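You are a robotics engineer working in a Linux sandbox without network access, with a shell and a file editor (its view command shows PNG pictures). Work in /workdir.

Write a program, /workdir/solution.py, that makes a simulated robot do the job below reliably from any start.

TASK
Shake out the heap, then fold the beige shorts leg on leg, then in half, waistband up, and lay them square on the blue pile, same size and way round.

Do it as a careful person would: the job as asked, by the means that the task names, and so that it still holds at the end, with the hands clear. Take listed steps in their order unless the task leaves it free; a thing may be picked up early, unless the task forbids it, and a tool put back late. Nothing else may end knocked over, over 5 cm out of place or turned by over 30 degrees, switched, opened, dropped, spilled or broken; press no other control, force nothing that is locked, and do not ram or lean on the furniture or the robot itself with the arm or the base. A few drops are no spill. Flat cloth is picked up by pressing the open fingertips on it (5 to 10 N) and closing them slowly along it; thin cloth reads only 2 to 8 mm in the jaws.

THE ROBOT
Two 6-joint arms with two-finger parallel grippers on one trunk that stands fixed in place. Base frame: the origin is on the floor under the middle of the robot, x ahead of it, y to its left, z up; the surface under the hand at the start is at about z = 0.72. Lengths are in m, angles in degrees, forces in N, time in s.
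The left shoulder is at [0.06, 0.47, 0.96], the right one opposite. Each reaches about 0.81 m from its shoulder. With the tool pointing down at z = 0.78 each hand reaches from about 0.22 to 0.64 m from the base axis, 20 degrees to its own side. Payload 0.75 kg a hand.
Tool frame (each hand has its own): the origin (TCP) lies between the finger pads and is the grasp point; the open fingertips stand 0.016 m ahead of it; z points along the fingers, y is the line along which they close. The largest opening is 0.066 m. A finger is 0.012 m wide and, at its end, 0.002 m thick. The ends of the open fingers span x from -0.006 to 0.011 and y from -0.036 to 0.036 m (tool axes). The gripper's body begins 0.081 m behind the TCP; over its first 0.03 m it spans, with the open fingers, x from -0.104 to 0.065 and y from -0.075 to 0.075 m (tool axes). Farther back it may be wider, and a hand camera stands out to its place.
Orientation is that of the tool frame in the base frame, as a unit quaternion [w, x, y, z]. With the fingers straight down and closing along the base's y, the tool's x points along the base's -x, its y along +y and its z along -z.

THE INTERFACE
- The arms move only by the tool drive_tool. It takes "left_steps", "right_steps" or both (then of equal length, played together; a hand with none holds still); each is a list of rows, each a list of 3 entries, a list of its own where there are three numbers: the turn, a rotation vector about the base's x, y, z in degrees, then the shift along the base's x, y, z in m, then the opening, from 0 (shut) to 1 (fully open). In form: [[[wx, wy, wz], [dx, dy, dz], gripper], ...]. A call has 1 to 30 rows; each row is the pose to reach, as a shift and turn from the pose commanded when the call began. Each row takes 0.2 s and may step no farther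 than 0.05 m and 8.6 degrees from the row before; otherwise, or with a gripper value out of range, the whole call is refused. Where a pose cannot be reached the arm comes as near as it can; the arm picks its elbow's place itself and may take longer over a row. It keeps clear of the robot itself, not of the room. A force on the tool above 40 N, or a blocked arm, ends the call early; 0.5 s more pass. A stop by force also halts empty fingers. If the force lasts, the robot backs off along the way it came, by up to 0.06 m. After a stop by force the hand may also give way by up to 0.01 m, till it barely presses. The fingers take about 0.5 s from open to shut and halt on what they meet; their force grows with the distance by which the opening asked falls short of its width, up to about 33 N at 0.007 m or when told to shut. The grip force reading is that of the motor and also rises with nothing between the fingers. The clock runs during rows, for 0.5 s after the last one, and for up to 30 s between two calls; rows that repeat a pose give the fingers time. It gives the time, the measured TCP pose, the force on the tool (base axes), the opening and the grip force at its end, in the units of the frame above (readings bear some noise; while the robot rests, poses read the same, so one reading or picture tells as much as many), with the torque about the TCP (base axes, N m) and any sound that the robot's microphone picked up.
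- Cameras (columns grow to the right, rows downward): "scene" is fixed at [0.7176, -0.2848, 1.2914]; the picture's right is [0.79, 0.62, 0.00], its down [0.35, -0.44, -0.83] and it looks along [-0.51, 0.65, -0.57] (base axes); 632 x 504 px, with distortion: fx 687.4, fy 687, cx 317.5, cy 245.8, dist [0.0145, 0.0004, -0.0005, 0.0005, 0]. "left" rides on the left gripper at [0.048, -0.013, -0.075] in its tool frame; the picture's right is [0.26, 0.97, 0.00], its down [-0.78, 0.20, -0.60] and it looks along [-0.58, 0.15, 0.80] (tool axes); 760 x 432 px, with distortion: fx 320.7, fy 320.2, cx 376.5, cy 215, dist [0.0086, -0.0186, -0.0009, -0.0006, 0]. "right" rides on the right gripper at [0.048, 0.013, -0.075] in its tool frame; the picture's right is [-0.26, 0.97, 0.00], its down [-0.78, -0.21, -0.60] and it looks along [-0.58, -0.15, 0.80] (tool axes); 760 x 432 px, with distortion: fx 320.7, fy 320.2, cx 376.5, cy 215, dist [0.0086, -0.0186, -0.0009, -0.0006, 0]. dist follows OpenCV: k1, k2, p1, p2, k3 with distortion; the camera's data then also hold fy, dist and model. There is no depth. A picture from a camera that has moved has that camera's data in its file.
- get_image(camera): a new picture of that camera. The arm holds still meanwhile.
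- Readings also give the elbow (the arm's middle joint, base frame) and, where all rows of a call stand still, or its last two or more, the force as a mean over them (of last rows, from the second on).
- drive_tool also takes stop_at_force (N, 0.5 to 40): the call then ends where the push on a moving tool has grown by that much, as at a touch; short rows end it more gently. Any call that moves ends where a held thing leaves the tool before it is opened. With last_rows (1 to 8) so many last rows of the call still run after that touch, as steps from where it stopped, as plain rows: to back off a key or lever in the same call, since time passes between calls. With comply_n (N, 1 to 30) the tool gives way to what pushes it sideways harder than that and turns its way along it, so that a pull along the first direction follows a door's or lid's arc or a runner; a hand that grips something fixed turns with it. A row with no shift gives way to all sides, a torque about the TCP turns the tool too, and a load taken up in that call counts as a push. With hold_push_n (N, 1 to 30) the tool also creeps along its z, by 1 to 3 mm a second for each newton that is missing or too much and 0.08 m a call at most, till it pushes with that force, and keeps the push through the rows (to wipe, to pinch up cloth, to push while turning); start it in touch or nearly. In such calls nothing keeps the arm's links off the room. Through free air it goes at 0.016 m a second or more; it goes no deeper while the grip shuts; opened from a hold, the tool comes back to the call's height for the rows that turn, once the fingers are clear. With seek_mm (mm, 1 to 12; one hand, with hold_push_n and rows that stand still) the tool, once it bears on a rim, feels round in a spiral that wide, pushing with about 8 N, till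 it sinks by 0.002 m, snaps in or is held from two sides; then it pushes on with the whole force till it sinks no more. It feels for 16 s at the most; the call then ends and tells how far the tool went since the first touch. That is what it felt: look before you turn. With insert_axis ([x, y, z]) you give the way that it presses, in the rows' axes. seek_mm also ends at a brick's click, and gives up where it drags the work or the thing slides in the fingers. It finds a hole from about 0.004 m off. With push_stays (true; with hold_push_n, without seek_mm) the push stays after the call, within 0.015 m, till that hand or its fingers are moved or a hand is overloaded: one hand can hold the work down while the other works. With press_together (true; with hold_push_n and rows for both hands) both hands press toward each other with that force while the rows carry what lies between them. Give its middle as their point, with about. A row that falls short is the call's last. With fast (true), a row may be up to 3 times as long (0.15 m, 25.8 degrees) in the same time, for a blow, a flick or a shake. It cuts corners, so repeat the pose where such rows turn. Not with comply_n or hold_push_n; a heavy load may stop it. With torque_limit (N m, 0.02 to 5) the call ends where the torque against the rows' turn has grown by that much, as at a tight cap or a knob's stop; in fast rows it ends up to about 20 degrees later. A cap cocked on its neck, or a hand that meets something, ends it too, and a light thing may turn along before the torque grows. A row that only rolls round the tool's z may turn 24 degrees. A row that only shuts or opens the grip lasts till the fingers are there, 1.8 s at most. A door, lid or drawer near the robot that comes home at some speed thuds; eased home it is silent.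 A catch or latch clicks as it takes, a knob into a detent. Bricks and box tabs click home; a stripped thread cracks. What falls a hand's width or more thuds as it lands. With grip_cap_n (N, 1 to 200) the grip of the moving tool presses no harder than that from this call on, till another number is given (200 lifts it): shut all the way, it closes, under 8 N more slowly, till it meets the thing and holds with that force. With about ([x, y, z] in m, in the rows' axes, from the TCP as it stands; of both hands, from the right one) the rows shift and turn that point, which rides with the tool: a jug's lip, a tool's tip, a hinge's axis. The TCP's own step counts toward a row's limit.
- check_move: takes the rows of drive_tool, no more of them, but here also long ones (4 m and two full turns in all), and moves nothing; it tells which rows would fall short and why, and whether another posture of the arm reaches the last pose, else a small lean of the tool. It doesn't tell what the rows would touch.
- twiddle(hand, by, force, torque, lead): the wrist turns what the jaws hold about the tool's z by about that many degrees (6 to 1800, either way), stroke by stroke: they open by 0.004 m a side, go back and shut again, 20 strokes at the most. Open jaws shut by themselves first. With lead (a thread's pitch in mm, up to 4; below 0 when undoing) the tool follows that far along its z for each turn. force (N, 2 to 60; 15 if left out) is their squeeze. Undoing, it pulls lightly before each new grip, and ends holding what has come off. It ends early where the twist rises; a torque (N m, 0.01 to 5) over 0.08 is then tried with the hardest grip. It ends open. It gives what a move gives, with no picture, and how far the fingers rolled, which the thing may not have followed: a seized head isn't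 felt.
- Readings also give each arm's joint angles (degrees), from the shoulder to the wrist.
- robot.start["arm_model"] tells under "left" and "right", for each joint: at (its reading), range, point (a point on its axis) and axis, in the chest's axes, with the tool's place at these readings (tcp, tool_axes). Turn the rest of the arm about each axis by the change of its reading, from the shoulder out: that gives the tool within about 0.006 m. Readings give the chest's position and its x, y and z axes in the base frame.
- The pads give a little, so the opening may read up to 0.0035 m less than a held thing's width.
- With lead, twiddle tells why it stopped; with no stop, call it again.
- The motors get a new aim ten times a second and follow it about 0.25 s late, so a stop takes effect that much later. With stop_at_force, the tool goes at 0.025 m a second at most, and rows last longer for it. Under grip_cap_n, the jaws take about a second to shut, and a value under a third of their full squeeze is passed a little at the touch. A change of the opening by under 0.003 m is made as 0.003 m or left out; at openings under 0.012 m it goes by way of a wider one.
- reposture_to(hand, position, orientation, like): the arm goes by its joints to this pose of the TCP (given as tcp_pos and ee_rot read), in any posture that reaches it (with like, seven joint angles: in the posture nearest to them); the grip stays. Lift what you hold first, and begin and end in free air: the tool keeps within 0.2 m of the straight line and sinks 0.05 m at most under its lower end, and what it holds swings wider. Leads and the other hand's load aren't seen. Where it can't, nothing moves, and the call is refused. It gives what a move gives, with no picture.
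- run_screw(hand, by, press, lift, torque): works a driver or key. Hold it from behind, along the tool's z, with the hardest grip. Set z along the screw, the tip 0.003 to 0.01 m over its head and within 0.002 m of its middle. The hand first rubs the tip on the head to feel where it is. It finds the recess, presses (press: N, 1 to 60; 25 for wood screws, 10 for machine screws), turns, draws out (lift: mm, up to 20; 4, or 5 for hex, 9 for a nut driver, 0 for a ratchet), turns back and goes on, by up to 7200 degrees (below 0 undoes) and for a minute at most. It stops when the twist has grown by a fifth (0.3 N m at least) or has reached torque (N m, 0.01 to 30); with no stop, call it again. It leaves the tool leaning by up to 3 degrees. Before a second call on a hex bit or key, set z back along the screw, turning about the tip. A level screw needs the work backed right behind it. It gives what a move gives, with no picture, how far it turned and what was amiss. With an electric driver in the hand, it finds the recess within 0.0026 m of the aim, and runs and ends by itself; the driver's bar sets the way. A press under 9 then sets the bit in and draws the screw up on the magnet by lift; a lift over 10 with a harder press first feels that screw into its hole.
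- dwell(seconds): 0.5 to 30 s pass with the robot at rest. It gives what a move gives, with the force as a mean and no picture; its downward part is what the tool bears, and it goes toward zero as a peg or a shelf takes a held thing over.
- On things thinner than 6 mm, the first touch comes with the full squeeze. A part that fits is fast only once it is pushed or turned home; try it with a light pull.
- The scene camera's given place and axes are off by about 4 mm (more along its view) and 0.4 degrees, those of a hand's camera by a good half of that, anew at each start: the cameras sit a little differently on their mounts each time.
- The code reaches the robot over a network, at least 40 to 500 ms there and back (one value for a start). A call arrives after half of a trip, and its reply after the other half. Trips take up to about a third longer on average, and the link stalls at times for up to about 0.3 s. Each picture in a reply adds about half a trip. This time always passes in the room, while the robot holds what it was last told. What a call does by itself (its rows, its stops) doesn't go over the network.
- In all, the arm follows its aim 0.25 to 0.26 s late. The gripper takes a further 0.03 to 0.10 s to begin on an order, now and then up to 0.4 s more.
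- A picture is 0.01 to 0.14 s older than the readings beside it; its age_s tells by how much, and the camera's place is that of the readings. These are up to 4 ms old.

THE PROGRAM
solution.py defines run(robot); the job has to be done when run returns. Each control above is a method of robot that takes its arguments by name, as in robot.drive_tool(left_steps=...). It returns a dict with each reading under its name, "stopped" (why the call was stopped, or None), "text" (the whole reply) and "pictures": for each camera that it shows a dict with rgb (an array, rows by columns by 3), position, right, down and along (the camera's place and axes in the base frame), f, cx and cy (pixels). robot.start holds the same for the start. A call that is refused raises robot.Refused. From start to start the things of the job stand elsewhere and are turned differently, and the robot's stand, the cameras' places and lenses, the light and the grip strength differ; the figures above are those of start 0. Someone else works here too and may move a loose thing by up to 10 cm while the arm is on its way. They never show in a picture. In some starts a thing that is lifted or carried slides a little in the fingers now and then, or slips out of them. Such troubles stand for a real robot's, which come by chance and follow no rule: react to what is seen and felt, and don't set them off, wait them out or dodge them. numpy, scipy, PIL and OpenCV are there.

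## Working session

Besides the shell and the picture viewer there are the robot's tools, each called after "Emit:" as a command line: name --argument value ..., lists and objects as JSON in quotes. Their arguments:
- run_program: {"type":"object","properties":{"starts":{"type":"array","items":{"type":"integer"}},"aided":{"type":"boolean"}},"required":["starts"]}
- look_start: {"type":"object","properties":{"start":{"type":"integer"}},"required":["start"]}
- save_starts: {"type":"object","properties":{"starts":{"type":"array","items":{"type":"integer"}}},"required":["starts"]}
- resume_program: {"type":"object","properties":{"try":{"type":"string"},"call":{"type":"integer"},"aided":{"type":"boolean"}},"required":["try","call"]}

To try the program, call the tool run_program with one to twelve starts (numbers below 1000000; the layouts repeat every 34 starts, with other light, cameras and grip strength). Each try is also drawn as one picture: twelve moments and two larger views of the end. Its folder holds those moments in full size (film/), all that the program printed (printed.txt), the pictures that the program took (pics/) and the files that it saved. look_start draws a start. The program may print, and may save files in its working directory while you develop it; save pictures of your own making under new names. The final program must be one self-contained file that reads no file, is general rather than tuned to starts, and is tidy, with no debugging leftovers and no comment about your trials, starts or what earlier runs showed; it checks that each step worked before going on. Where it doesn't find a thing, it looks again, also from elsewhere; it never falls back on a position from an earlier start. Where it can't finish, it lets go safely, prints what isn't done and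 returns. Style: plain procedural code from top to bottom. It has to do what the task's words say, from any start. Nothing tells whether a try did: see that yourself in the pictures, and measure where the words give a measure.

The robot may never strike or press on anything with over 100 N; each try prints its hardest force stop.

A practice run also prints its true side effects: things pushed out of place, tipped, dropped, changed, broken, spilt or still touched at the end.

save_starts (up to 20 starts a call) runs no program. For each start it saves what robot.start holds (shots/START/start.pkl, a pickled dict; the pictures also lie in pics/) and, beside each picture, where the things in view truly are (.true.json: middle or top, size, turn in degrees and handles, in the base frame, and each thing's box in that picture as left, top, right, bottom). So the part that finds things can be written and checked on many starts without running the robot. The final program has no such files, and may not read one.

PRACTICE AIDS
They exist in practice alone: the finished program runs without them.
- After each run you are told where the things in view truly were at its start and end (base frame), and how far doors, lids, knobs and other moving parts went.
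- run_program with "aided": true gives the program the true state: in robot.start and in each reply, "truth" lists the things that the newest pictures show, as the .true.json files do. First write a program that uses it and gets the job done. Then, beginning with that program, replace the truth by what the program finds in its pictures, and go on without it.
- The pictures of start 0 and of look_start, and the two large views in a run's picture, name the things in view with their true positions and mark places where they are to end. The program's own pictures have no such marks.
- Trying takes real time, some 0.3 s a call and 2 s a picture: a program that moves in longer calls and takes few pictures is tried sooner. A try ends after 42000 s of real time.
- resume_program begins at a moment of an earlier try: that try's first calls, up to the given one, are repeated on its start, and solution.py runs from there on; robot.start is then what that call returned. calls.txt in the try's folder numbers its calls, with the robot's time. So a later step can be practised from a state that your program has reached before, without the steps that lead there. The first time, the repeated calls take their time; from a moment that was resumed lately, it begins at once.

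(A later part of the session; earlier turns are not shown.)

```bash
cd /workdir/dev; sed -n 420,600p d_job.py; echo ------; cat c_find.py
```

```text
def fold_half():
    """Lays the legs on the table and the waistband over them; gives the place of the corner between both folds."""
    span, aim = np.linalg.norm(fingertip('left') - fingertip('right')) + 0.008, folding_place()
    for attempt in range(3):
        globals().update(LAYS[attempt])  # DEV
        place, miss = lay_legs(aim, span)
        miss = 9  # DEV
        if place is None or miss < 1:
            break
    over = ((0.05, 0.95, TILT / 2, 0.04), (0.165, 0.86, 0, 0.035), (0.22, TABLE + 0.028, 0, 0.03))
    if place is None or not carry_between(span, [(at(within(place, (u, -INSET - span / 2)), z), place[2], tilt, step, 33)
                                                 for u, z, tilt, step in over]):
        return None
    report('over'); note('place', place)  # DEV
    S['hints'], S['middle'] = [within(place, (0.27, -0.18))], within(place, (0.13, -0.14))
    release(HANDS, towards(place[2]), 0.005)
    return place


# ---------------------------------------------------------------- stacking

def see_pile():
    """Where the pile's top is now, or None."""
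    tag('pile')  # DEV
    for height in (0.56, 0.62):
        pile = find_pile(look({'left': S['pile'][:2]}, height, (SWING, 0), ['right']))
        if pile is not None:
            S['fit']['board'][:2] += (fit_box(pile) - S['pile'])[:2]
            S['pile'] = fit_box(pile)
            note('pile', S['pile'], TR.get('folded blue shorts'))  # DEV
            return pile
    return None


def tow_path(lead, place, goal):
    """Where to draw the point lead so that the cloth trails from place to goal: the points, its places, and the miss."""
    grip = seen_from(place, lead)
    trail = np.linalg.norm(grip) + 0.012 / np.linalg.norm(grip)

    def follow(x):
        points, turns = [lead], [place[2]]
        for steer in np.interp(np.linspace(0, 5, 20), range(6), x[1:]):
            points.append(points[-1] + x[0] / 20 * towards(turns[-1] + heading(grip) + steer))
            turns.append(turns[-1] + np.degrees(x[0] / 20 * towards(steer)[1] / trail))
        last = np.r_[within(np.r_[points[-1], turns[-1]], -grip), turns[-1]]
        return np.c_[points, turns], (last - goal) * [1, 1, 0.003]

    length = np.linalg.norm((goal - place)[:2]) + 0.01
    best = least_squares(lambda x: np.r_[follow(x)[1] / 0.003, x[1:] / 60, x[0] / 0.3], np.r_[length, np.linspace(-30, 30, 6)],
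                         bounds=([0] + [-60] * 6, [1.7 * length + 0.05] + [60] * 6), x_scale=[0.1] + [20] * 6, max_nfev=30)
    track, miss = follow(best.x)
    return track, np.linalg.norm(miss)


def tow_bite(cloth, place, corner, side):
    """A pinch over one side of the folded shorts, next to one of their corners; both are named by their heading."""
    tip, outward = tip_of(cloth, place[2] + corner), towards(place[2] + side)
    along = unit(place[:2] - tip - outward * ((place[:2] - tip) @ outward))
    return edge_bite('left', edge_point(cloth, tip + 0.032 * along, outward), outward,
                     [place[2] + side - 90, place[2] + side + 90], 0.042)


def tow(shape, place, pile):
    """Draws the folded shorts by one corner till they lie on the pile, steering by the right hand's camera."""
    goal, cloth, slope = S['pile'][[0, 1, 4]], polygon_mask(within(place, shape)), depth_in(box_mask(S['pile']))
    on_pile = sample(pile, place)
    bites = [(tow_bite(cloth, place, *grip), grip[1]) for grip in (TOW_GRIPS if on_pile else TOW_GRIPS[:1])]
    bite, side = min(bites, key=lambda choice: tow_path(choice[0][1], place, goal)[1] + (choice[0][2] is None))
    note('tow', place, goal, [round(tow_path(b[1], place, goal)[1], 3) for b, _ in bites], bite[1])  # DEV
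    if not pinch({'left': bite}, cloth, TABLE + PILE_HEIGHT * on_pile):
        return place
    grip, yaw = seen_from(place, bite[1]), heading(S['left'][1].apply([-1, 0, 0]))
    yaw = azimuth('left', bite[1]) + wrap(yaw - azimuth('left', bite[1])) - place[2]
    tag('carry')  # DEV
    for rows in (14, 20, 20) if on_pile else (9, 10, 13, 20, 20):
        lead = fingertip('left')[:2]
        track, miss = tow_path(lead, place, goal)
        if np.linalg.norm(track[-1, :2] - lead) < 0.005 or not holds(['left']):
            break
        stops = track[rows:0:-max(1, int(0.035 / np.linalg.norm(track[1, :2] - lead)))][::-1]
        heights = TABLE + np.interp(sample(slope, stops), (-0.12, -0.06), (0.035, PILE_HEIGHT + LIFT))
        move({'left': [carry('left', at(stop, z), yaw + stop[2]) for stop, z in zip(stops, heights)]})
        guess = np.r_[within(np.r_[fingertip('left')[:2], stops[-1, 2]], -seen_from(place, lead)), stops[-1, 2]]
        place = find_shape([watch(guess[:2])], shape, guess, pile)
        note('towed', float(miss), 'aim', stops[-1], 'hand', fingertip('left'), 'guess', guess, 'seen', place, 'grip', seen_from(place, fingertip('left')[:2]) - grip)  # DEV
    move({'left': [carry('left', at(within(place, grip), TABLE + PILE_HEIGHT + 0.014), yaw + place[2], 0.02)]})
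    release(['left'], towards(place[2] + side))
    return place


def stack(shape, place, pile):
    """Brings the folded shorts onto the pile and squares them up; gives how far their corners are off."""
    goal = S['pile'][[0, 1, 4]]
    for attempt in range(4):
        guess = tow(shape, place, pile)
        tag('end')  # DEV
        place = find_shape(look({'left': guess[:2]}, 0.56, (SWING, 0), ['right']), shape, guess, pile)
        miss = np.abs(seen_from(goal, within(place, shape)) - shape).max()
        note('stacked', place - goal, float(miss)); truth('end'); snap('scene', 'final')  # DEV
        if attempt == 1 or S['reply']['time_s'] > 245: break  # DEV
        if miss < 0.013 + 0.002 * attempt:
            break
    return miss


# ---------------------------------------------------------------- the job

def do_job():
    """Gives None when the job is done, else what is left undone."""
    if not survey():
        return 'the table, the pile or the heap was not found, so the shorts are neither folded nor stacked'
    for attempt in range(3):
        flat = shake_out()
        corner = fold_half() if flat and fold_legs(*flat) else None
        if corner is None:
            put_down()
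            if S['reply']['time_s'] > 100: return 'dev stop'  # DEV
            continue
        tag('folded')  # DEV
        cloth, _ = find_cloth(look({'left': S['middle']}, 0.52, (0, SWING), ['right']))
        truth('folded')  # DEV
        pile = see_pile()
        if pile is None:
            return 'the pile was not found again, so the folded shorts lie on the table'
        if cloth is None:
            continue
        place, shape, gap = square_up(cloth, pile, corner[2])
        oversize = np.ptp(shape, axis=0) - S['pile'][2:4]
        note('folded', place, 'oversize', oversize, 'gap', float(gap), 'A', seen_from(corner, within(place, [shape[:, 0].min(), shape[:, 1].max()])))  # DEV
        miss = stack(shape, place, pile)
        if miss > 0.025:
            return 'the folded shorts lie %.0f cm off the pile' % (100 * miss)
        if np.abs(oversize).max() > 0.025:
            return 'the folded shorts differ from the size of the pile by %.0f cm' % (100 * np.abs(oversize).max())
        return None
    return 'the shorts could not be folded, and they are not on the pile'


def run(robot):
    S.update(robot=robot, reply=robot.start, hints=[], facing={},
             fit={'scene': np.zeros(6), 'left': np.zeros(12), 'right': np.zeros(12)})
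    S['sent'] = {h: reading(h) for h in HANDS}
    for h in HANDS:
        S[h] = measured(h) + [1.0]
    dev_start()  # DEV
    undone = do_job()
    if undone:
        print('Not done: %s.' % undone)
------

def find_cloth(views):
    """Where the beige cloth covers the table, and where bare table was seen."""
    kinds = np.array([top_view(view, TABLE + 0.006) for view in views])
    bare = morph((kinds == GREEN).any(0), cv2.MORPH_OPEN, 0.004)
    tan = (kinds == TAN).any(0) & ~bare & box_mask(S['fit']['table'], -0.006) & ~box_mask(S['fit']['board'], 0.008)
    found = blobs(morph(morph(tan, cv2.MORPH_CLOSE, 0.002), cv2.MORPH_OPEN, 0.002))
    warmth = np.zeros(MAP_SHAPE)
    for view, kind in zip(views, kinds):
        rgb = top_view(view, TABLE + 0.006, 'rgb') + 3.0
        warmth += (kind == TAN) * (1 - rgb[..., 2] / rgb[..., 0])
    warmth /= np.maximum((kinds == TAN).sum(0), 1)
    found = [blob for blob in found if cells_of(blob)[:, 1].min() < S['fit']['board'][1]]
    return max(found, key=lambda blob: (warmth[blob] ** 2).sum()) if found else None, bare


def find_corners(cloth, bare):
    """The corners of the cloth's outline that stand against bare table."""
    line = outline(cloth)
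    length = np.r_[0, np.cumsum(np.linalg.norm(np.diff(line[::2], axis=0), axis=1))]
    line = np.stack([np.interp(np.arange(0, length[-1], CELL), length, axis) for axis in line[::2].T], 1)
    back, ahead = unit(np.roll(line, 7, 0) - line), unit(np.roll(line, -7, 0) - line)
    opening = (heading(back.T) - heading(ahead.T)) % 360
    near_bare = morph(bare, cv2.MORPH_DILATE, 0.008)
    corners = []
    for i in np.flatnonzero(opening < 140):
        if np.roll(opening, 8 - i)[:17].argmin() != 8:
            continue
        arms = [line[(i + way_round * np.arange(3, 17)) % len(line)] for way_round in (1, -1)]
        edges = [unit(arm[7:].mean(0) - arm[:7].mean(0)) for arm in arms]
        angle = (heading(edges[1]) - heading(edges[0])) % 360
        if not 40 < angle < 135 or sample(near_bare, np.vstack(arms)).mean() < 0.8:
            continue
        reach = np.linalg.solve(np.array([edges[0], -edges[1]]).T, arms[1].mean(0) - arms[0].mean(0))
        point = arms[0].mean(0) + reach[0] * edges[0]
        runs = []
        for way_round, edge in zip((1, -1), edges):
            rest = line[(i + way_round * np.arange(4, 120)) % len(line)] - point
            astray = np.abs(rest @ towards(heading(edge) + 90)) > 0.002 + 0.1 * np.abs(rest @ edge)
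            runs.append(CELL * (4 + np.r_[astray, True].argmax()))
        ring = point + 0.045 * towards(np.arange(0, 360, 5)).T
        corners.append({'point': point, 'edges': edges, 'angle': angle, 'runs': runs,
                        'blunt': np.linalg.norm(line - point, axis=1).min(), 'crowd': sample(cloth, ring).mean()})
    return corners


def find_clutter(views, cloth):
    """What stands on the table to the right of the cloth, within reach."""
    kinds = np.array([top_view(view, TABLE + CLUTTER_HEIGHT) for view in views])
    other = np.isin(kinds, (0, BLUE, GREY_BLUE)).sum(0) > 3 * np.isin(kinds, (GREEN, TAN)).sum(0) + 1
    clutter = np.zeros(MAP_SHAPE, bool)
    for blob in blobs(morph(other & box_mask(S['fit']['table'], -0.06), cv2.MORPH_OPEN, 0.02)):
        if cells_of(blob)[:, 1].max() < cells_of(cloth)[:, 1].mean() and cells_of(blob)[:, 0].min() < 0.7:
            clutter |= blob
    return clutter


def roundness(corner):
    """Small for the sharp square corner of a waistband, large for a fold."""
    return corner['blunt'] / 0.002 + abs(corner['angle'] - 90) / 12 + abs(corner['crowd'] - 0.26) / 0.04


def edge_point(cloth, point, outward, lane=0.012):
    """Where the cloth ends on the way outward through point."""
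    along, across = np.meshgrid(np.arange(-0.07, 0.07, CELL), np.linspace(-lane, lane, 7))
    inside = sample(cloth, point + along[..., None] * outward + across[..., None] * towards(heading(outward) + 90))
    return point + outward * (along[inside].max() if inside.any() else 0.0)


def tip_of(mask, angle):
    """The point of a mask that lies farthest towards angle."""
    line = outline(mask)
    reach = line @ towards(angle)
    return line[reach > reach.max() - 0.003].mean(0)


def waist_ends(cloth, left, right):
    """The two ends of the waistband's edge, which lies towards the robot from about left to about right."""
    outward = towards(heading(left - right) + 90)
    edge = np.array([edge_point(cloth, left + (right - left) * s, outward, CELL) for s in np.linspace(0.08, 0.92, 20)])
    fit = cv2.fitLine(np.float32(edge), cv2.DIST_L1, 0, 1e-4, 1e-4).ravel()
    along, middle = fit[:2] * np.sign(fit[:2] @ (left - right)), fit[2:]
    outward = towards(heading(along) + 90)
    ends = []
    for guess, sideways in ((left, along), (right, -along)):
        end = middle + along * ((guess - middle) @ along)
        end = edge_point(cloth, end - 0.024 * outward, sideways, 0.006) + 0.024 * outward
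        ends.append(edge_point(cloth, end - 0.022 * sideways, outward) + 0.022 * sideways)
    return ends


def cloth_shift(view, cloth, point, level):
    """How far the cloth's outline near point lies from its place in the map; None if it is gone."""
    kind, centre, span = top_view(view, level + 0.008), tuple(np.round(to_cell(point))), 12
    seen = cv2.getRectSubPix(np.float32(kind == TAN) - np.isin(kind, (GREEN, BLUE, GREY_BLUE)), (49, 49), centre)
    if np.abs(seen).sum() < 200:
        return np.zeros(2)
    known = cv2.getRectSubPix(np.float32(cloth) * 2 - 1, (49 + 2 * span,) * 2, centre)
    agreement = cv2.matchTemplate(known, seen, cv2.TM_CCORR).ravel() / np.abs(seen).sum()
    shifts = (span - np.mgrid[:2 * span + 1, :2 * span + 1][::-1].reshape(2, -1).T) * CELL
    best = np.argmax(agreement - 2.5 * np.linalg.norm(shifts, axis=1))
    note('track', np.round(shifts[best] * 1000), float(agreement[best]))  # DEV
    return shifts[best] if agreement[best] > 0.55 else None


def square_up(cloth, pile, guess):
    """The place from which the cloth's outline looks most like the pile's, that outline, and the mean gap between both."""
    line, depth, goal, fits = outline(cloth), depth_in(pile), fit_box(pile)[[0, 1, 4]], []
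    for turn in guess + np.arange(-15, 15.1, 0.5):
        shape = seen_from(np.array([0, 0, turn]), line)
        middle = (shape.min(0) + shape.max(0)) / 2
        gap = np.minimum(np.abs(sample(depth, within(goal, shape - middle))), 0.04).mean()
        fits.append((np.r_[within(np.array([0, 0, turn]), middle), turn], shape - middle, gap))
    return min(fits, key=lambda fit: fit[2])


def find_shape(views, shape, guess, pile):
    """The place near guess at which cloth of this outline lies, on the table or on the pile."""
    level = TABLE + 0.012 + PILE_HEIGHT * sample(pile, within(guess, 0.7 * shape)).mean()
    seen = np.zeros(MAP_SHAPE, np.float32)
    for view in views:
        kind, eye = top_view(view, level), view['place']
        board, top = (polygon_mask(eye[:2] + (line - eye[:2]) * (eye[2] - level) / (eye[2] - TABLE - height))
                      for line, height in ((box_corners(S['fit']['board']), BOARD_THICKNESS), (outline(pile), PILE_HEIGHT)))
        wood = morph(board & ~top, cv2.MORPH_DILATE, 0.008)
        seen += (np.float32((kind == TAN) & ~wood) - np.isin(kind, (GREEN, BLUE, GREY_BLUE))) / len(views)
    half, span, fits = 125, 25, []
    patch = cv2.getRectSubPix(seen, (2 * (half + span) + 1,) * 2, tuple(to_cell(guess)))
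    shifts = (np.mgrid[:2 * span + 1, :2 * span + 1][::-1].reshape(2, -1).T - span) * CELL
    for turn in range(-20, 21):
        line = np.int32(np.round(within(np.array([half, half, guess[2] + turn]), shape / CELL)))
        stencil = cv2.fillPoly(np.zeros((2 * half + 1,) * 2, np.float32), [line], 1)
        score = cv2.matchTemplate(patch, stencil, cv2.TM_CCORR).ravel() - (shifts ** 2).sum(1) / CELL ** 2 - turn ** 2
        fits.append((score.max(), guess + np.r_[shifts[score.argmax()], turn]))
    return max(fits, key=lambda fit: fit[0])[1]
```

```bash
cd /workdir/dev; cat b_see.py; echo -----; cat devlib.py e15.py build.sh mock.py edit.py; head -c 600 ids.py
```

```text
# ---------------------------------------------------------------- cameras

def finger_mask(h, shape):
    """Pixels of a hand's picture that its own fingers hide."""
    mask = np.zeros(shape, np.uint8)
    if h in HANDS:
        fingers = OPEN_FINGERS if S['reply'][h + '_width'] > HALF_OPENING else SHUT_FINGERS
        mask = cv2.dilate(cv2.fillPoly(mask, [np.array(finger) for finger in fingers], 1), disc(16))
    return (mask[:, ::-1] if h == 'right' else mask) > 0


def disc(radius):
    return cv2.getStructuringElement(cv2.MORPH_ELLIPSE, (2 * int(radius) + 1,) * 2)


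def colour_kinds(rgb):
    """The colour class of each pixel, with red and blue balanced on the table's green."""
    r, g, b = cv2.split(cv2.GaussianBlur(rgb, (0, 0), 1.0) + 3)
    burnt = (r > 250) & (g > 245)
    green = (r < 0.95 * g) & (b < g) & (r + b < 1.82 * g) & (g > 60)
    if green.sum() > 2000:
        gain = np.clip(np.sqrt(1.08 / np.median(b[green] / r[green])), 0.92, 1.05)
        r, b = r / gain, b * gain
    kind = np.zeros(r.shape, np.uint8)
    kind[(b > 1.06 * r) & (b > 1.02 * g) & (b > 35)] = GREY_BLUE
    kind[(b > 1.3 * r) & (b > 1.2 * g) & (b > 35)] = BLUE
    kind[(r < 0.95 * g) & (b < 0.99 * g) & (r + b < 1.86 * g) & (g > 28)] = GREEN
    kind[(r > 0.96 * g) & (b < 0.93 * r) & (r > 45) | burnt] = TAN
    return kind


def make_view(h, picture):
    """A picture with its colour classes and the joint readings that go with it."""
    view = dict(picture, hand=h, place=np.array(picture['position'], float),
                axes=np.array([picture['right'], picture['down'], picture['along']], float),
                lens=np.array([[picture['f'], 0, picture['cx']], [0, picture['fy'], picture['cy']], [0, 0, 1]]),
                dist=np.array(picture['dist'], float))
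    view['given'] = view['place'], view['axes']
    if h in HANDS:
        sign = -SIDE[h]
        view['joints'] = np.array(S['reply'][h + '_joint angles'])[[0, 1, 3, 4, 5, 6]] * [sign, 1, 1, sign, 1, sign]
    view['kind'] = colour_kinds(np.asarray(picture['rgb'], np.float32))
    view['kind'][finger_mask(h, view['kind'].shape)] = HIDDEN
    view['rim'] = green_rim(view)
    return view


def camera_rays(view, pixels):
    flat = cv2.undistortPoints(np.array(pixels, float).reshape(-1, 1, 2), view['lens'], view['dist']).reshape(-1, 2)
    return unit(np.c_[flat, np.ones(len(flat))])


def project(view, points):
    local = (np.asarray(points) - view['place']) @ view['axes'].T
    depth = np.maximum(local[..., 2], 1e-4)
    x, y = np.clip(local[..., 0] / depth, -9, 9), np.clip(local[..., 1] / depth, -9, 9)
    k1, k2, p1, p2, k3 = view['dist']
    r = np.minimum(x * x + y * y, 2.5)
    gain = 1 + k1 * r + k2 * r ** 2 + k3 * r ** 3
    return np.stack([view['cx'] + view['f'] * (x * gain + 2 * p1 * x * y + p2 * (r + 2 * x * x)),
                     view['cy'] + view['fy'] * (y * gain + p1 * (r + 2 * y * y) + 2 * p2 * x * y)], -1)


def green_rim(view):
    """Rays to the borders of the table's green, and the normal of the plane each border runs in."""
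    green = cv2.morphologyEx(np.uint8(view['kind'] == GREEN), cv2.MORPH_OPEN, disc(1))
    clear = cv2.erode(np.uint8(~np.isin(view['kind'], (HIDDEN, BLUE))), disc(5), borderValue=0)
    here, ahead = [np.zeros((1, 2))], [np.ones((1, 2))]
    for line in cv2.findContours(green, cv2.RETR_LIST, cv2.CHAIN_APPROX_NONE)[0]:
        line = line[:, 0]
        if len(line) > 100:
            after, before = np.roll(line, -8, 0), np.roll(line, 8, 0)
            straight = np.linalg.norm((after + before) / 2 - line, axis=1) < 1.3
            keep = straight & (clear[line[:, 1], line[:, 0]] > 0) & (np.arange(len(line)) % 5 == 0)
            along = unit(after - before)
            border = line + 0.5 * along[:, ::-1] * [-1, 1]
            here.append(border[keep])
            ahead.append((border + along)[keep])
    rays = camera_rays(view, np.vstack(here))
    return rays, unit(np.cross(rays, camera_rays(view, np.vstack(ahead))))


def box_corners(box):
    """Corners of (x, y, length, width, yaw), anticlockwise."""
    half = np.array([[1, 1], [-1, 1], [-1, -1], [1, -1]]) * box[2:4] / 2
    return box[:2] + half[:, :1] * towards(box[4]) + half[:, 1:] * towards(box[4] + 90)


def landmarks(place, table, board):
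    """The edges of table and board that border on green as seen from place: their two ends."""
    edges = []
    for box, top in ((table, TABLE), (board, TABLE + BOARD_THICKNESS)):
        if box is not None:
            corners = box_corners(box)
            for a, b in zip(corners, np.roll(corners, -1, 0)):
                z = TABLE if (place[:2] - a) @ towards(heading(b - a) - 90) > 0 else top
                edges.append([at(a, z), at(b, z)][::1 if box is table else -1])
    return np.array(edges)


def match_edges(view, place, axes, edges, tolerance):
    """For each border ray, the edge it lies on, or -1."""
    rays, normals = view['rim'][0] @ axes, view['rim'][1] @ axes
    a, b = edges[:, 0] - place, edges[:, 1] - place
    planes = unit(np.cross(a, b))
    miss = np.abs(rays @ planes.T)
    miss[(rays @ np.cross(planes, a).T < 0) | (rays @ np.cross(b, planes).T < 0) | (normals @ planes.T < 0.975)] = 9
    return np.where(miss.min(1) < tolerance, miss.argmin(1), -1)


def edge_misses(view, place, axes, edges, match):
    planes = unit(np.cross(edges[:, 0] - place, edges[:, 1] - place))
    return (view['rim'][0][match >= 0] @ axes * planes[match[match >= 0]]).sum(1)


def true_camera(view, errors):
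    """Place and axes of a camera, and how far its tool is off, given joint and mount errors."""
    place, axes = view['given']
    shift, turn = np.zeros(3), np.eye(3)
    if 'joints' in view:
        read, true = forward(view['hand'], view['joints']), forward(view['hand'], view['joints'] + errors[6:])
        shift, turn = true[0] - read[0], true[1] @ read[1].T
        place = true[0] + turn @ (place - read[0])
    axes = cv2.Rodrigues(np.radians(errors[3:6]))[0] @ axes @ turn.T
    return place + errors[:3] @ axes, axes, shift


def calibrate(views, tolerances):
    """Fits the table, the board and each camera's errors so that all views agree on their edges."""
    mount = [0.0025] * 3 + [0.25] * 3
    spread = {'table': [0.05, 0.2, 0.05, 0.2, 1], 'board': [0.02] * 4 + [5], 'scene': [0.004] * 3 + [0.4] * 3,
              'left': mount + [1, 1, 1, 3, 3, 3], 'right': mount + [1, 1, 1, 3, 3, 3]}
    fit = S['fit']
    names = list(fit)
    cuts = np.cumsum([len(fit[name]) for name in names])[:-1]
    scale = np.concatenate([spread[name] for name in names])
    prior = np.concatenate([fit[name] * (name in ('table', 'board')) for name in names])

    def sights(x):
        guess = dict(zip(names, np.split(x, cuts)))
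        for view in views:
            place, axes, shift = true_camera(view, guess[view['hand']])
            yield (view, place, axes, landmarks(place, guess['table'], guess.get('board'))), shift

    def misfit(x, matches, weights, tolerance):
        parts = [(x - prior) / scale]
        for (sight, shift), match, weight in zip(sights(x), matches, weights):
            parts += [weight * np.arcsinh(edge_misses(*sight, match) * 8 / tolerance), shift / 0.012]
        return np.concatenate(parts)

    x = np.concatenate([fit[name] for name in names])
    for tolerance in tolerances:
        matches = [match_edges(*sight, tolerance) for sight, _ in sights(x)]
        weights = [np.sqrt(4 / (12 + np.bincount(m + 1)))[m[m >= 0] + 1] for m in matches]
        x = least_squares(misfit, x, x_scale=scale, max_nfev=4, args=(matches, weights, tolerance)).x
    fit.update(zip(names, np.split(x, cuts)))
    for view in views:
        view['place'], view['axes'], _ = true_camera(view, fit[view['hand']])


def settle(view):
    """Applies the calibration to a new view and trims its turn to the edges that it shows."""
    place, axes, _ = true_camera(view, S['fit'][view['hand']])
    edges = landmarks(place, S['fit']['table'], None)
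    match = match_edges(view, place, axes, edges, 0.015)
    weight = np.sqrt(4 / (30 + np.bincount(match + 1)))[match[match >= 0] + 1]

    def misfit(turn):
        misses = edge_misses(view, place, cv2.Rodrigues(turn)[0] @ axes, edges, match)
        return np.r_[weight * np.arcsinh(misses / 0.003), turn / 0.003]

    view['place'], view['axes'] = place, cv2.Rodrigues(least_squares(misfit, np.zeros(3), x_scale=0.003).x)[0] @ axes
    return view


# ---------------------------------------------------------------- maps of the table top

def to_cell(xy):
    return (np.asarray(xy)[..., :2] - MAP_ORIGIN) / CELL


def to_table(cell):
    return np.asarray(cell) * CELL + MAP_ORIGIN


def cells_of(mask):
    return to_table(np.argwhere(mask)[:, ::-1])


def polygon_mask(corners):
    return cv2.fillPoly(np.zeros(MAP_SHAPE, np.uint8), [np.int32(np.round(to_cell(corners)))], 1) > 0


def box_mask(box, margin=0.0):
    return polygon_mask(box_corners(box + np.array([0, 0, 2, 2, 0]) * margin))


def morph(mask, operation, radius):
    return cv2.morphologyEx(np.uint8(mask), operation, disc(round(radius / CELL))) > 0


def depth_in(mask):
    """How far inside the mask each cell lies; below zero outside."""
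    inside, outside = (cv2.distanceTransform(np.uint8(part), cv2.DIST_L2, 5) for part in (mask, ~mask))
    return (inside - outside) * CELL


def sample(mask, points):
    cell = np.clip(np.round(to_cell(points)).astype(int), 0, np.array(MAP_SHAPE[::-1]) - 1)
    return mask[cell[..., 1], cell[..., 0]]


def top_view(view, z, layer='kind'):
    """The picture as it falls on the level z, cell by cell."""
    rows, columns = np.mgrid[1.5:MAP_SHAPE[0]:4, 1.5:MAP_SHAPE[1]:4]
    pixels = project(view, np.dstack([to_table(np.dstack([columns, rows])), np.full(rows.shape, z)]))
    pixels = cv2.resize(np.float32(pixels), MAP_SHAPE[::-1])
    return cv2.remap(view[layer], pixels, None, cv2.INTER_NEAREST, borderValue=HIDDEN)


def blobs(mask):
    """The filled connected parts of a mask, largest first."""
    lines = cv2.findContours(np.uint8(mask), cv2.RETR_EXTERNAL, cv2.CHAIN_APPROX_NONE)[0]
    lines = sorted((line for line in lines if cv2.contourArea(line) * CELL ** 2 > 0.004), key=cv2.contourArea)
    return [cv2.drawContours(np.zeros(MAP_SHAPE, np.uint8), [line], 0, 1, -1) > 0 for line in lines[::-1]]


def outline(mask):
    lines = cv2.findContours(np.uint8(mask), cv2.RETR_EXTERNAL, cv2.CHAIN_APPROX_NONE)[0]
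    return to_table(max(lines, key=len)[::-1, 0])


def fit_box(mask):
    """The smallest box around a mask, its length running away from the robot."""
    centre, size, yaw = cv2.minAreaRect(np.float32(outline(mask)))
    quarters = round(yaw / 90)
    return np.array([*centre, *np.roll(size, quarters) + CELL, yaw - 90 * quarters])


def guess_table(views):
    """A first box around the green that the views show."""
    kinds = np.array([top_view(view, TABLE) for view in views])
    found = blobs((kinds == GREEN).sum(0) > 0.4 * (kinds != HIDDEN).sum(0))
    if not found:
        return None
    green = cells_of(found[0])
    near, far = np.percentile(green[:, 0], [10, 90]) @ np.array([[9, -1], [-1, 9]]) / 8
    rays = [(view['place'], view['rim'][0] @ view['axes']) for view in views]
    ys = np.concatenate([place[1] + (TABLE - place[2]) * (ray[:, 1] / ray[:, 2])[ray[:, 2] < -0.4] for place, ray in rays])
    right, left = np.percentile(ys, [2.5, 99])
    return np.array([(near + far) / 2, (left + right) / 2, far - near, left - right, 0])


def find_pile(views):
    """Where the top of the blue pile is, or None."""
    kinds = np.array([top_view(view, TABLE + PILE_HEIGHT - 0.005) for view in views])
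    blue = np.isin(kinds, (BLUE, GREY_BLUE)).sum(0) > 2 * np.isin(kinds, (GREEN, TAN)).sum(0)
    deep = (kinds == BLUE).sum(0) / np.maximum((kinds != HIDDEN).sum(0), 1)
    found = [blob for blob in blobs(morph(blue & box_mask(S['fit']['table']), cv2.MORPH_OPEN, 0.008))
             if deep[blob].sum() * CELL ** 2 > 0.015]
    return max(found, key=lambda blob: deep[blob].mean(), default=None)


def guess_board(views, pile):
    """A first box around the board under the pile."""
    kinds = np.array([top_view(view, TABLE + BOARD_THICKNESS) for view in views])
    wood = (kinds == TAN).sum(0) > np.maximum(2 * (kinds == GREEN).sum(0), 0.2 * (kinds != HIDDEN).sum(0))
    board = morph(wood & box_mask(pile, 0.035) | box_mask(pile, 0.004), cv2.MORPH_CLOSE, 0.01)
    return fit_box(morph(board, cv2.MORPH_OPEN, 0.06))
-----
import time,pickle,warnings
warnings.filterwarnings('ignore')
T0=time.time(); TR={}; LOG=[]; D={'tag':'survey'}
def note(*a):
    with open('log.txt','a') as f: print('[%d|%.1f]'%(time.time()-T0,S['reply']['time_s']),*[np.round(x,3).tolist() if isinstance(x,(np.ndarray,float)) else x for x in a],file=f)
def report(tag,hands=HANDS):
    r=S['reply']
    for h in hands:
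        m=measured(h); note(tag,h,m[0],'err',np.round((m[0]-S[h][0])*1000).astype(int),'r',np.round(np.degrees((S[h][1].inv()*m[1]).as_rotvec()),1),'Fz',r[h+'_force'][2],'w',r[h+'_width']*1000,'g',r[h+'_grasp_force'])
def absorb(r):
    for t in r.get('truth',[]) or []:
        if t['name'].startswith('folded') and t['centre'][2]<0.745: continue
        TR[t['name']]=t
def truth(tag=''):
    t=TR.get('beige shorts')
    if t: note('  TRUTH',tag,t['own_corners'],'neck',t['neck'],'top',t['top_z'],'open',t['lies_open'],{k:v for k,v in t.items() if k not in('name','box','own_corners','neck','centre','top_z','lies_open','corners')} or '',t['corners'] if tag in('folded','end') else '')
    return t
def tag(t): D['tag']=t
def record(h,r,tag=None):
    absorb(r)
    LOG.append(dict(h=h,tag=tag or D['tag'],truth=dict(TR),t=S['reply']['time_s'],reply={k:v for k,v in S['reply'].items() if k not in('pictures','text','truth')}))
    pickle.dump(LOG,open('log.pkl','wb'))
    pickle.dump({k:v for k,v in S.items() if k in('fit','near','room','pile','middle','hints')},open('state.pkl','wb'))
def snap(h,tag):
    r=S['robot'].get_image(camera=h); record(h,r,tag); return truth(tag) if any(t['name']=='beige shorts' for t in r.get('truth') or []) else None
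def dev_start():
    robot=S['robot']
    for h in HANDS+('scene',): record(h,robot.start,'start')
    n=which(robot); D['v']=v=STARTS.index(n) if n in STARTS else 0; D['n']=n; globals().update(variant(v)); note('start',n,variant(v))
def dev_corner(corners,idx,every=None,held=None):
    t=TR.get('beige shorts')
    def miss(c): return min(np.linalg.norm(c['point']-t['own_corners'][i][:2]) for i in idx) if t else 0
    truth(D['tag'])
    for c in (corners if every is None else every)[:6]: note('   corner','*' if miss(c)<.033 else ' ',c['point'],round(c['angle']),'round',round(roundness(c),1),'runs',np.array(c['runs']),'span',0. if held is None else float(np.linalg.norm(at(c['point'],TABLE)-held)))
    if corners and miss(corners[0])>0.033: note('VISION WRONG',corners[0]['point'])
    return [c for c in corners if miss(c)<=0.033]
STARTS=[0,1,6,8,12,14,10,21,3,5,17,27]
LA=[dict(TILT=13,LOW=0.86),dict(TILT=13,LOW=1.0),dict(TILT=19,LOW=0.86),dict(TILT=8,LOW=0.86)]
def variant(v): return dict(STROKE=(0.3,0.37)[v%2],LAYS=[LA[(v+1)%4],LA[(v+2)%4],LA[(0,0,2)[v%3]]],LIFT=(0.022,0.04)[v//2%2])
def dev_corners(): return TR['beige shorts']['own_corners'] if 'beige shorts' in TR else np.zeros((4,3))
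def dev_hang():
    t=snap('scene','hang')
    if t: c=np.array(t['own_corners']); note('hang W2az',round(heading(c[2]-c[3])),'H1',round(heading(c[0]-c[3])),'H2',round(heading(c[1]-c[3])))
#!/bin/bash
cd /workdir; cat dev/a_arm.py dev/b_see.py dev/c_find.py dev/d_job.py dev/devlib.py dev/ids.py dev/$1.py > solution.py; python3 -m py_compile solution.py
import sys,pickle,json,numpy as np,os,time
from scipy.spatial.transform import Rotation as Rot
sys.path.insert(0,'/workdir/dev')
import lib0
from u import runlog,load
class R:
    class Refused(Exception): pass
    def __init__(s,n):
        s.start=pickle.load(open(f'/workdir/shots/{n}/start.pkl','rb')); s.r=dict(s.start); s.n=n; s.L=[e for e in runlog(9,n) if e['tag']=='survey']
        s.c={h:(np.array(s.r[h+'_tcp_pos']),Rot.from_quat(np.roll(s.r[h+'_ee_rot'],-1))) for h in('left','right')}; s.t=time.time()
    def drive_tool(s,fast=False,**k):
        r=dict(s.r); n=0
        if time.time()-s.t>1.2: print('   compute',round(time.time()-s.t,1),g['D']['tag'])
        assert not (fast and 'hold_push_n' in k)
        for h in('left','right'):
            rows=k.get(h+'_steps')
            if rows is None: continue
            assert 1<=len(rows)<=30 and n in(0,len(rows)); n=len(rows)
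            p0,R0=s.c[h];pp,RR=p0,R0;bad=0
            for w,d,gr in rows:
                p=p0+d;Q=Rot.from_rotvec(np.radians(w))*R0
                assert np.linalg.norm(p-pp)<=(0.15 if fast else 0.05) and np.degrees((Q*RR.inv()).magnitude())<=(25.8 if fast else 8.6)
                if not lib0.ok(h,p,Q) and not bad: print(s.n,'t',round(r['time_s'],1),g['D']['tag'],'unreach',h,p.round(3),lib0.ik(h,p,Q));bad=1
                pp,RR=p,Q
            if 'hold_push_n' in k: p=p-[0,0,0.003]
            s.c[h]=(p-[0,0,0.005*('hold_push_n' in k)],Q)
            r[h+'_tcp_pos']=p.tolist();r[h+'_ee_rot']=lib0.r2q(Q);r[h+'_width']=max(gr*0.066,0.004)
        if s.L: r.update({k:v for k,v in s.L[0]['reply'].items() if 'joint' in k})
        r['time_s']+=0.2*n+0.7;s.r=r;s.t=time.time();return dict(r)
    def get_image(s,camera):
        if s.L: s.last=s.L.pop(0)
        s.r['time_s']+=0.3
        return {'pictures':{camera:load(s.last['file'])},'truth':[]}
def fake(g):
    real=g['find_cloth']; rp=g['find_pile']; S=g['S']; A=np.array
    def find_cloth(views):
        t=g['D']['tag']
        if t=='survey': g['KEEP']=real(views[-2:]); return real(views)
        if t=='heap':
            w=A(r.last['truth']['beige shorts']['own_corners'][3][:2]); sg=1 if w[0]>S['middle'][0] else -1; w=w+sg*0.016*g['towards'](18)
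            P=[w,w+sg*.15*g['towards'](153),w+sg*.21*g['towards'](198),w+sg*.15*g['towards'](243)]; S['hints']=[w]
        if t=='fan': h=S['hints'][0]; P=[h+[0,-.1],h+[-.285,-.02],h+[-.24,.2],h+[-.1,.15]]
        if t=='legs': P=g['within'](g['folding_place'](),[[0,0],[.21,-.05],[.21,-.31],[0,-.27]])
        if t=='flat': a,b=S['hints']; P=[a,b,b+[.04,0],b+[.25,-.07],b+[.44,-.07],a+[.44,.07],a+[.25,.07],a+[.04,0]]; g['AB']=a,b
        if t=='leg': a,b=g['AB']; a=(a+b)/2; P=[a,b,b+[.04,0],b+[.25,-.07],b+[.44,-.07],a+[.44,.2],a+[.1,0]]
        if t=='folded': P=g['within'](g['folding_place'](),[[0,0],[.275,0],[.275,-.18],[.21,-.2],[.21,-.31],[0,-.27]])
        m=g['polygon_mask'](A(P)); return m,~m
    g['find_cloth']=find_cloth; g['cloth_shift']=lambda *a:np.zeros(2); g['find_pile']=lambda v:rp(v) if g['D']['tag']=='survey' else g['box_mask'](S['pile'])
    g['settle']=lambda v:v; g['find_shape']=lambda v,sh,gs,p:gs+A([.012,-.012,-3])*(g['D']['tag']=='end'); g['MOCK']=1
os.chdir('/workdir/tmp')
for n in map(int,sys.argv[1:]):
    if os.path.exists('log.txt'): os.remove('log.txt')
    g={};exec(compile(open('/workdir/solution.py').read(),'/workdir/solution.py','exec'),g); r=R(n); fake(g); g['run'](r); print(n,'time',round(r.r['time_s']),g['D']['tag']); os.system('grep -E "no tool|] (place|tow |stacked|fling)" log.txt | uniq -f1 | cut -c1-150')
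import re
def swap(s,name,new):
    m=re.search(r'^def %s\(.*?(?=^def |^# ----|\Z)'%name,s,re.S|re.M); assert m,name
    return s[:m.start()]+(new.strip('\n')+'\n\n\n' if new else '')+s[m.end():]
def rep(s,a,b):
    assert s.count(a)==1,(s.count(a),a)
    return s.replace(a,b)
IDS={0: [0.489, 0.3494, 0.9781, 0.3521, -0.0114, 0.9536], 1: [0.4051, 0.2709, 1.0404, 0.3494, -0.0486, 1.0137], 2: [0.2767, 0.0831, 1.0737, 0.3754, -0.1812, 1.0002], 3: [0.3349, 0.11, 1.0106, 0.3862, -0.1552, 0.9796], 4: [0.3287, 0.1291, 1.0426, 0.2659, -0.1121, 1.0723], 5: [0.3354, 0.1096, 1.025, 0.3162, -0.1575, 1.0653], 6: [0.3431, 0.3385, 0.9776, 0.3514, -0.0222, 0.9541], 7: [0.3524, 0.332, 1.0518, 0.352, 0.0093, 0.9532], 8: [0.4301, 0.3111, 1.0073, 0.3462, -0.0654, 0.9804], 9: [0.3356, 0.1094, 1.029, 0.2708, -0.0997, 1.078], 10: [0.2999, 0.1866, 1.0782, 0.3395, -0.0942, 0.995], 11: [0.348
```

```bash
cd /workdir/dev; cp d_job.py d_job_019.py; cp a_arm.py a_arm_019.py; cp c_find.py c_find_019.py; cat t_gap.py t_top.py u.py lg.sh; ls /workdir /workdir/runs 2>/dev/null | head -40
```

```text
from t_base import *
def groups(run,s,want):
    L=runlog(run,s); st=pickle.load(open(f'/workdir/runs/{run:03d}_start{s}/state.pkl','rb')); S.update(st); G=[]; last=None
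    for e in L:
        if e['tag']==want and e['h']!='scene':
            if e['tag']!=last: G.append([])
            G[-1].append(e)
        last=e['tag']
    return G
if __name__=='__main__':
  for run,ss in((19,(0,1,8,12,14,10,27)),(18,(0,1,14,10,3))):
    for s in ss:
      for g in groups(run,s,'flat'):
        cloth,bare=find_cloth([settle(V(e)) for e in g]); t=g[-1]['truth']['beige shorts']; c=np.array(t['own_corners'])[:,:2]
        l,r=waist_ends(cloth,c[3],c[2]); P=np.r_[(l+r)/2,heading(l-r)-90]
        q=seen_from(P,cells_of(morph(cloth,cv2.MORPH_CLOSE,0.04)&~cloth)); q=q[(q[:,0]>.15)&(abs(q[:,1])<.13)]
        o=[]
        for u in np.arange(.22,.47,.03):
            v=q[abs(q[:,0]-u)<.003,1]; o.append('%3d/%2d'%(500*(v.max()+v.min()),1000*np.ptp(v)+2) if len(v) else '   -  ')
        print(run,s,int(g[0]['t']),'neck',(1000*seen_from(P,t['neck'][:2])).astype(int),'w',int(1000*np.linalg.norm(l-r)),' '.join(o))
from t_base import *
run=int(sys.argv[1]); want=sys.argv[3].split(','); box=list(map(float,sys.argv[4].split(','))); ims=[]
for s in map(int,sys.argv[2].split(',')):
    L=runlog(run,s); S['fit']=pickle.load(open(f'/workdir/runs/{run:03d}_start{s}/state.pkl','rb'))['fit']; groups=[]; last=None
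    for e in L:
        if e['tag'] in want and e['h']!='scene':
            if e['tag']!=last: groups.append([])
            groups[-1].append(e)
        last=e['tag']
    for g in groups:
        W=[settle(V(e)) for e in g]; z=0.77 if g[0]['tag'] in('end','pile','check') else 0.726; im=rgbmap(W,z); t=g[-1]['truth'].get('beige shorts'); c=np.array(t['centre'][:2])
        if z>.75: c=np.array(g[-1]['truth']['pile board']['centre'][:2])
        for i,p in enumerate(t['own_corners']): cv2.circle(im,cp(p),4,[(255,255,0),(0,255,255),(255,0,0),(255,0,255)][i],1)
        ims.append(lab(cv2.resize(pic(np.pad(im,((0,200),(0,200),(0,0))),max(c[0]-box[0],.08),max(c[0]-box[0],.08)+2*box[0],c[1]-box[1],c[1]+box[1]),(int(box[1]*2000),int(box[0]*2000))),'%d %s %.0f'%(s,g[0]['tag'],g[0]['t'])))
mont(ims,'/workdir/tmp/a.png',int(sys.argv[5]),int(sys.argv[6]))
import json,cv2,numpy as np,glob,sys
sys.path.insert(0,'/workdir')
from mont import mont
def load(p):
    p=p.replace('.png','').replace('.json','')
    c=json.load(open(p+'.json'))
    for k in('position','right','down','along','dist'): c[k]=np.array(c[k],float)
    c['rgb']=cv2.imread(p+'.png')[:,:,::-1].copy()
    return c
def proj(c,P):
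    P=np.asarray(P,float);d=P-c['position']
    z=np.maximum(d@c['along'],1e-4);x=d@c['right']/z;y=d@c['down']/z
    k1,k2,p1,p2,k3=c['dist'];r=np.minimum(x*x+y*y,2.5);g=1+k1*r+k2*r*r+k3*r**3
    return np.stack([c['cx']+c['f']*(x*g+2*p1*x*y+p2*(r+2*x*x)),c['cy']+c['fy']*(y*g+p1*(r+2*y*y)+2*p2*x*y)],-1)
def unproj(c,uv,z):
    K=np.array([[c['f'],0,c['cx']],[0,c['fy'],c['cy']],[0,0,1]])
    n=cv2.undistortPoints(np.array(uv,float).reshape(-1,1,2),K,c['dist']).reshape(-1,2)
    d=n[:,:1]*c['right']+n[:,1:]*c['down']+c['along']
    return c['position']+d*((z-c['position'][2])/d[:,2])[:,None]
def ortho(c,z=0.72,x0=0.1,x1=1.0,y0=-0.6,y1=1.1,s=0.002,grid=True):
    X,Y=np.meshgrid(np.arange(x1,x0,-s),np.arange(y1,y0,-s),indexing='ij')
    uv=proj(c,np.stack([X,Y,X*0+z],-1)).astype(np.float32)
    im=cv2.remap(c['rgb'][:,:,::-1],uv[...,0],uv[...,1],cv2.INTER_LINEAR)
    if grid:
        for x in np.arange(np.ceil(x0*10),x1*10):
            for y in np.arange(np.ceil(y0*10),y1*10):
                cv2.drawMarker(im,(int(round((y1-y/10)/s)),int(round((x1-x/10)/s))),(0,0,255),0,5)
            cv2.putText(im,'%.1f'%(x/10),(0,int((x1-x/10)/s)),0,0.4,(0,255,255))
        for y in np.arange(np.ceil(y0*10),y1*10): cv2.putText(im,'%.1f'%(y/10),(int((y1-y/10)/s)-8,im.shape[0]-4),0,0.4,(0,255,255))
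    return im
import pickle
def runlog(run,s):
    d=f'/workdir/runs/{run:03d}_start{s}'; L=pickle.load(open(d+'/log.pkl','rb'))
    fs={h:sorted(glob.glob(d+f'/pics/*_{h}.png')) for h in('left','right','scene')}
    for e in L: e['file']=fs[e['h']].pop(0)
    return L
def lab(im,t):
    im=im.copy(); cv2.putText(im,t,(4,24),0,0.8,(0,0,0),4); cv2.putText(im,t,(4,24),0,0.8,(0,255,255),2); return im
#!/bin/bash
# usage: lg.sh run start [grep]
grep -E "${3:-.}" runs/$1_start$2/log.txt | sed -E 's/, /,/g; s/\[[0-9]+\|/[/; s/\b0\././g; s/ \(the readings.*//; s/the commanded pose is now.*//; s/ err \[[^]]*\]//; s/ Fz [-.0-9]*//' | cut -c1-${4:-170}
/workdir:
__pycache__
dev
mont.py
pics
runs
shots
solution.py
start0
tmp

/workdir/runs:
002_start1
004_start0
005_start0
006_start0
006_start1
006_start12
007_start0
007_start1
007_start10
007_start12
007_start14
007_start18
007_start26
007_start27
007_start3
007_start31
007_start4
007_start8
008_start0
008_start1
008_start10
008_start12
008_start14
008_start18
008_start26
008_start27
008_start3
008_start31
```

View /workdir/start0/pics/000_scene.png

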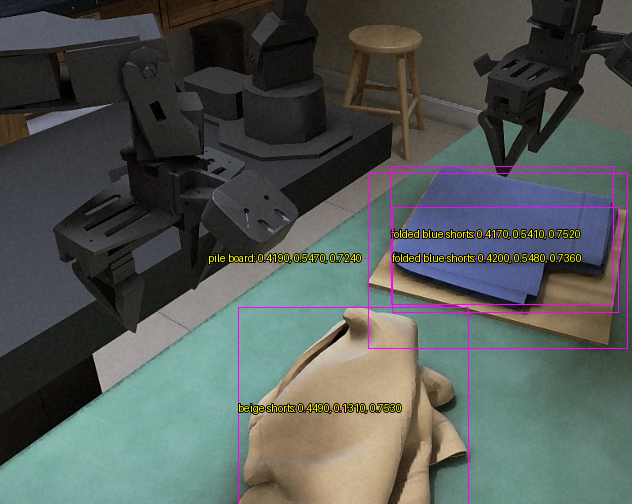

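```bash
cd /workdir/dev; python3 t_top.py 19 0,1,8,12 flat 0.33,0.42 4 470
```

```text
(no output)
```

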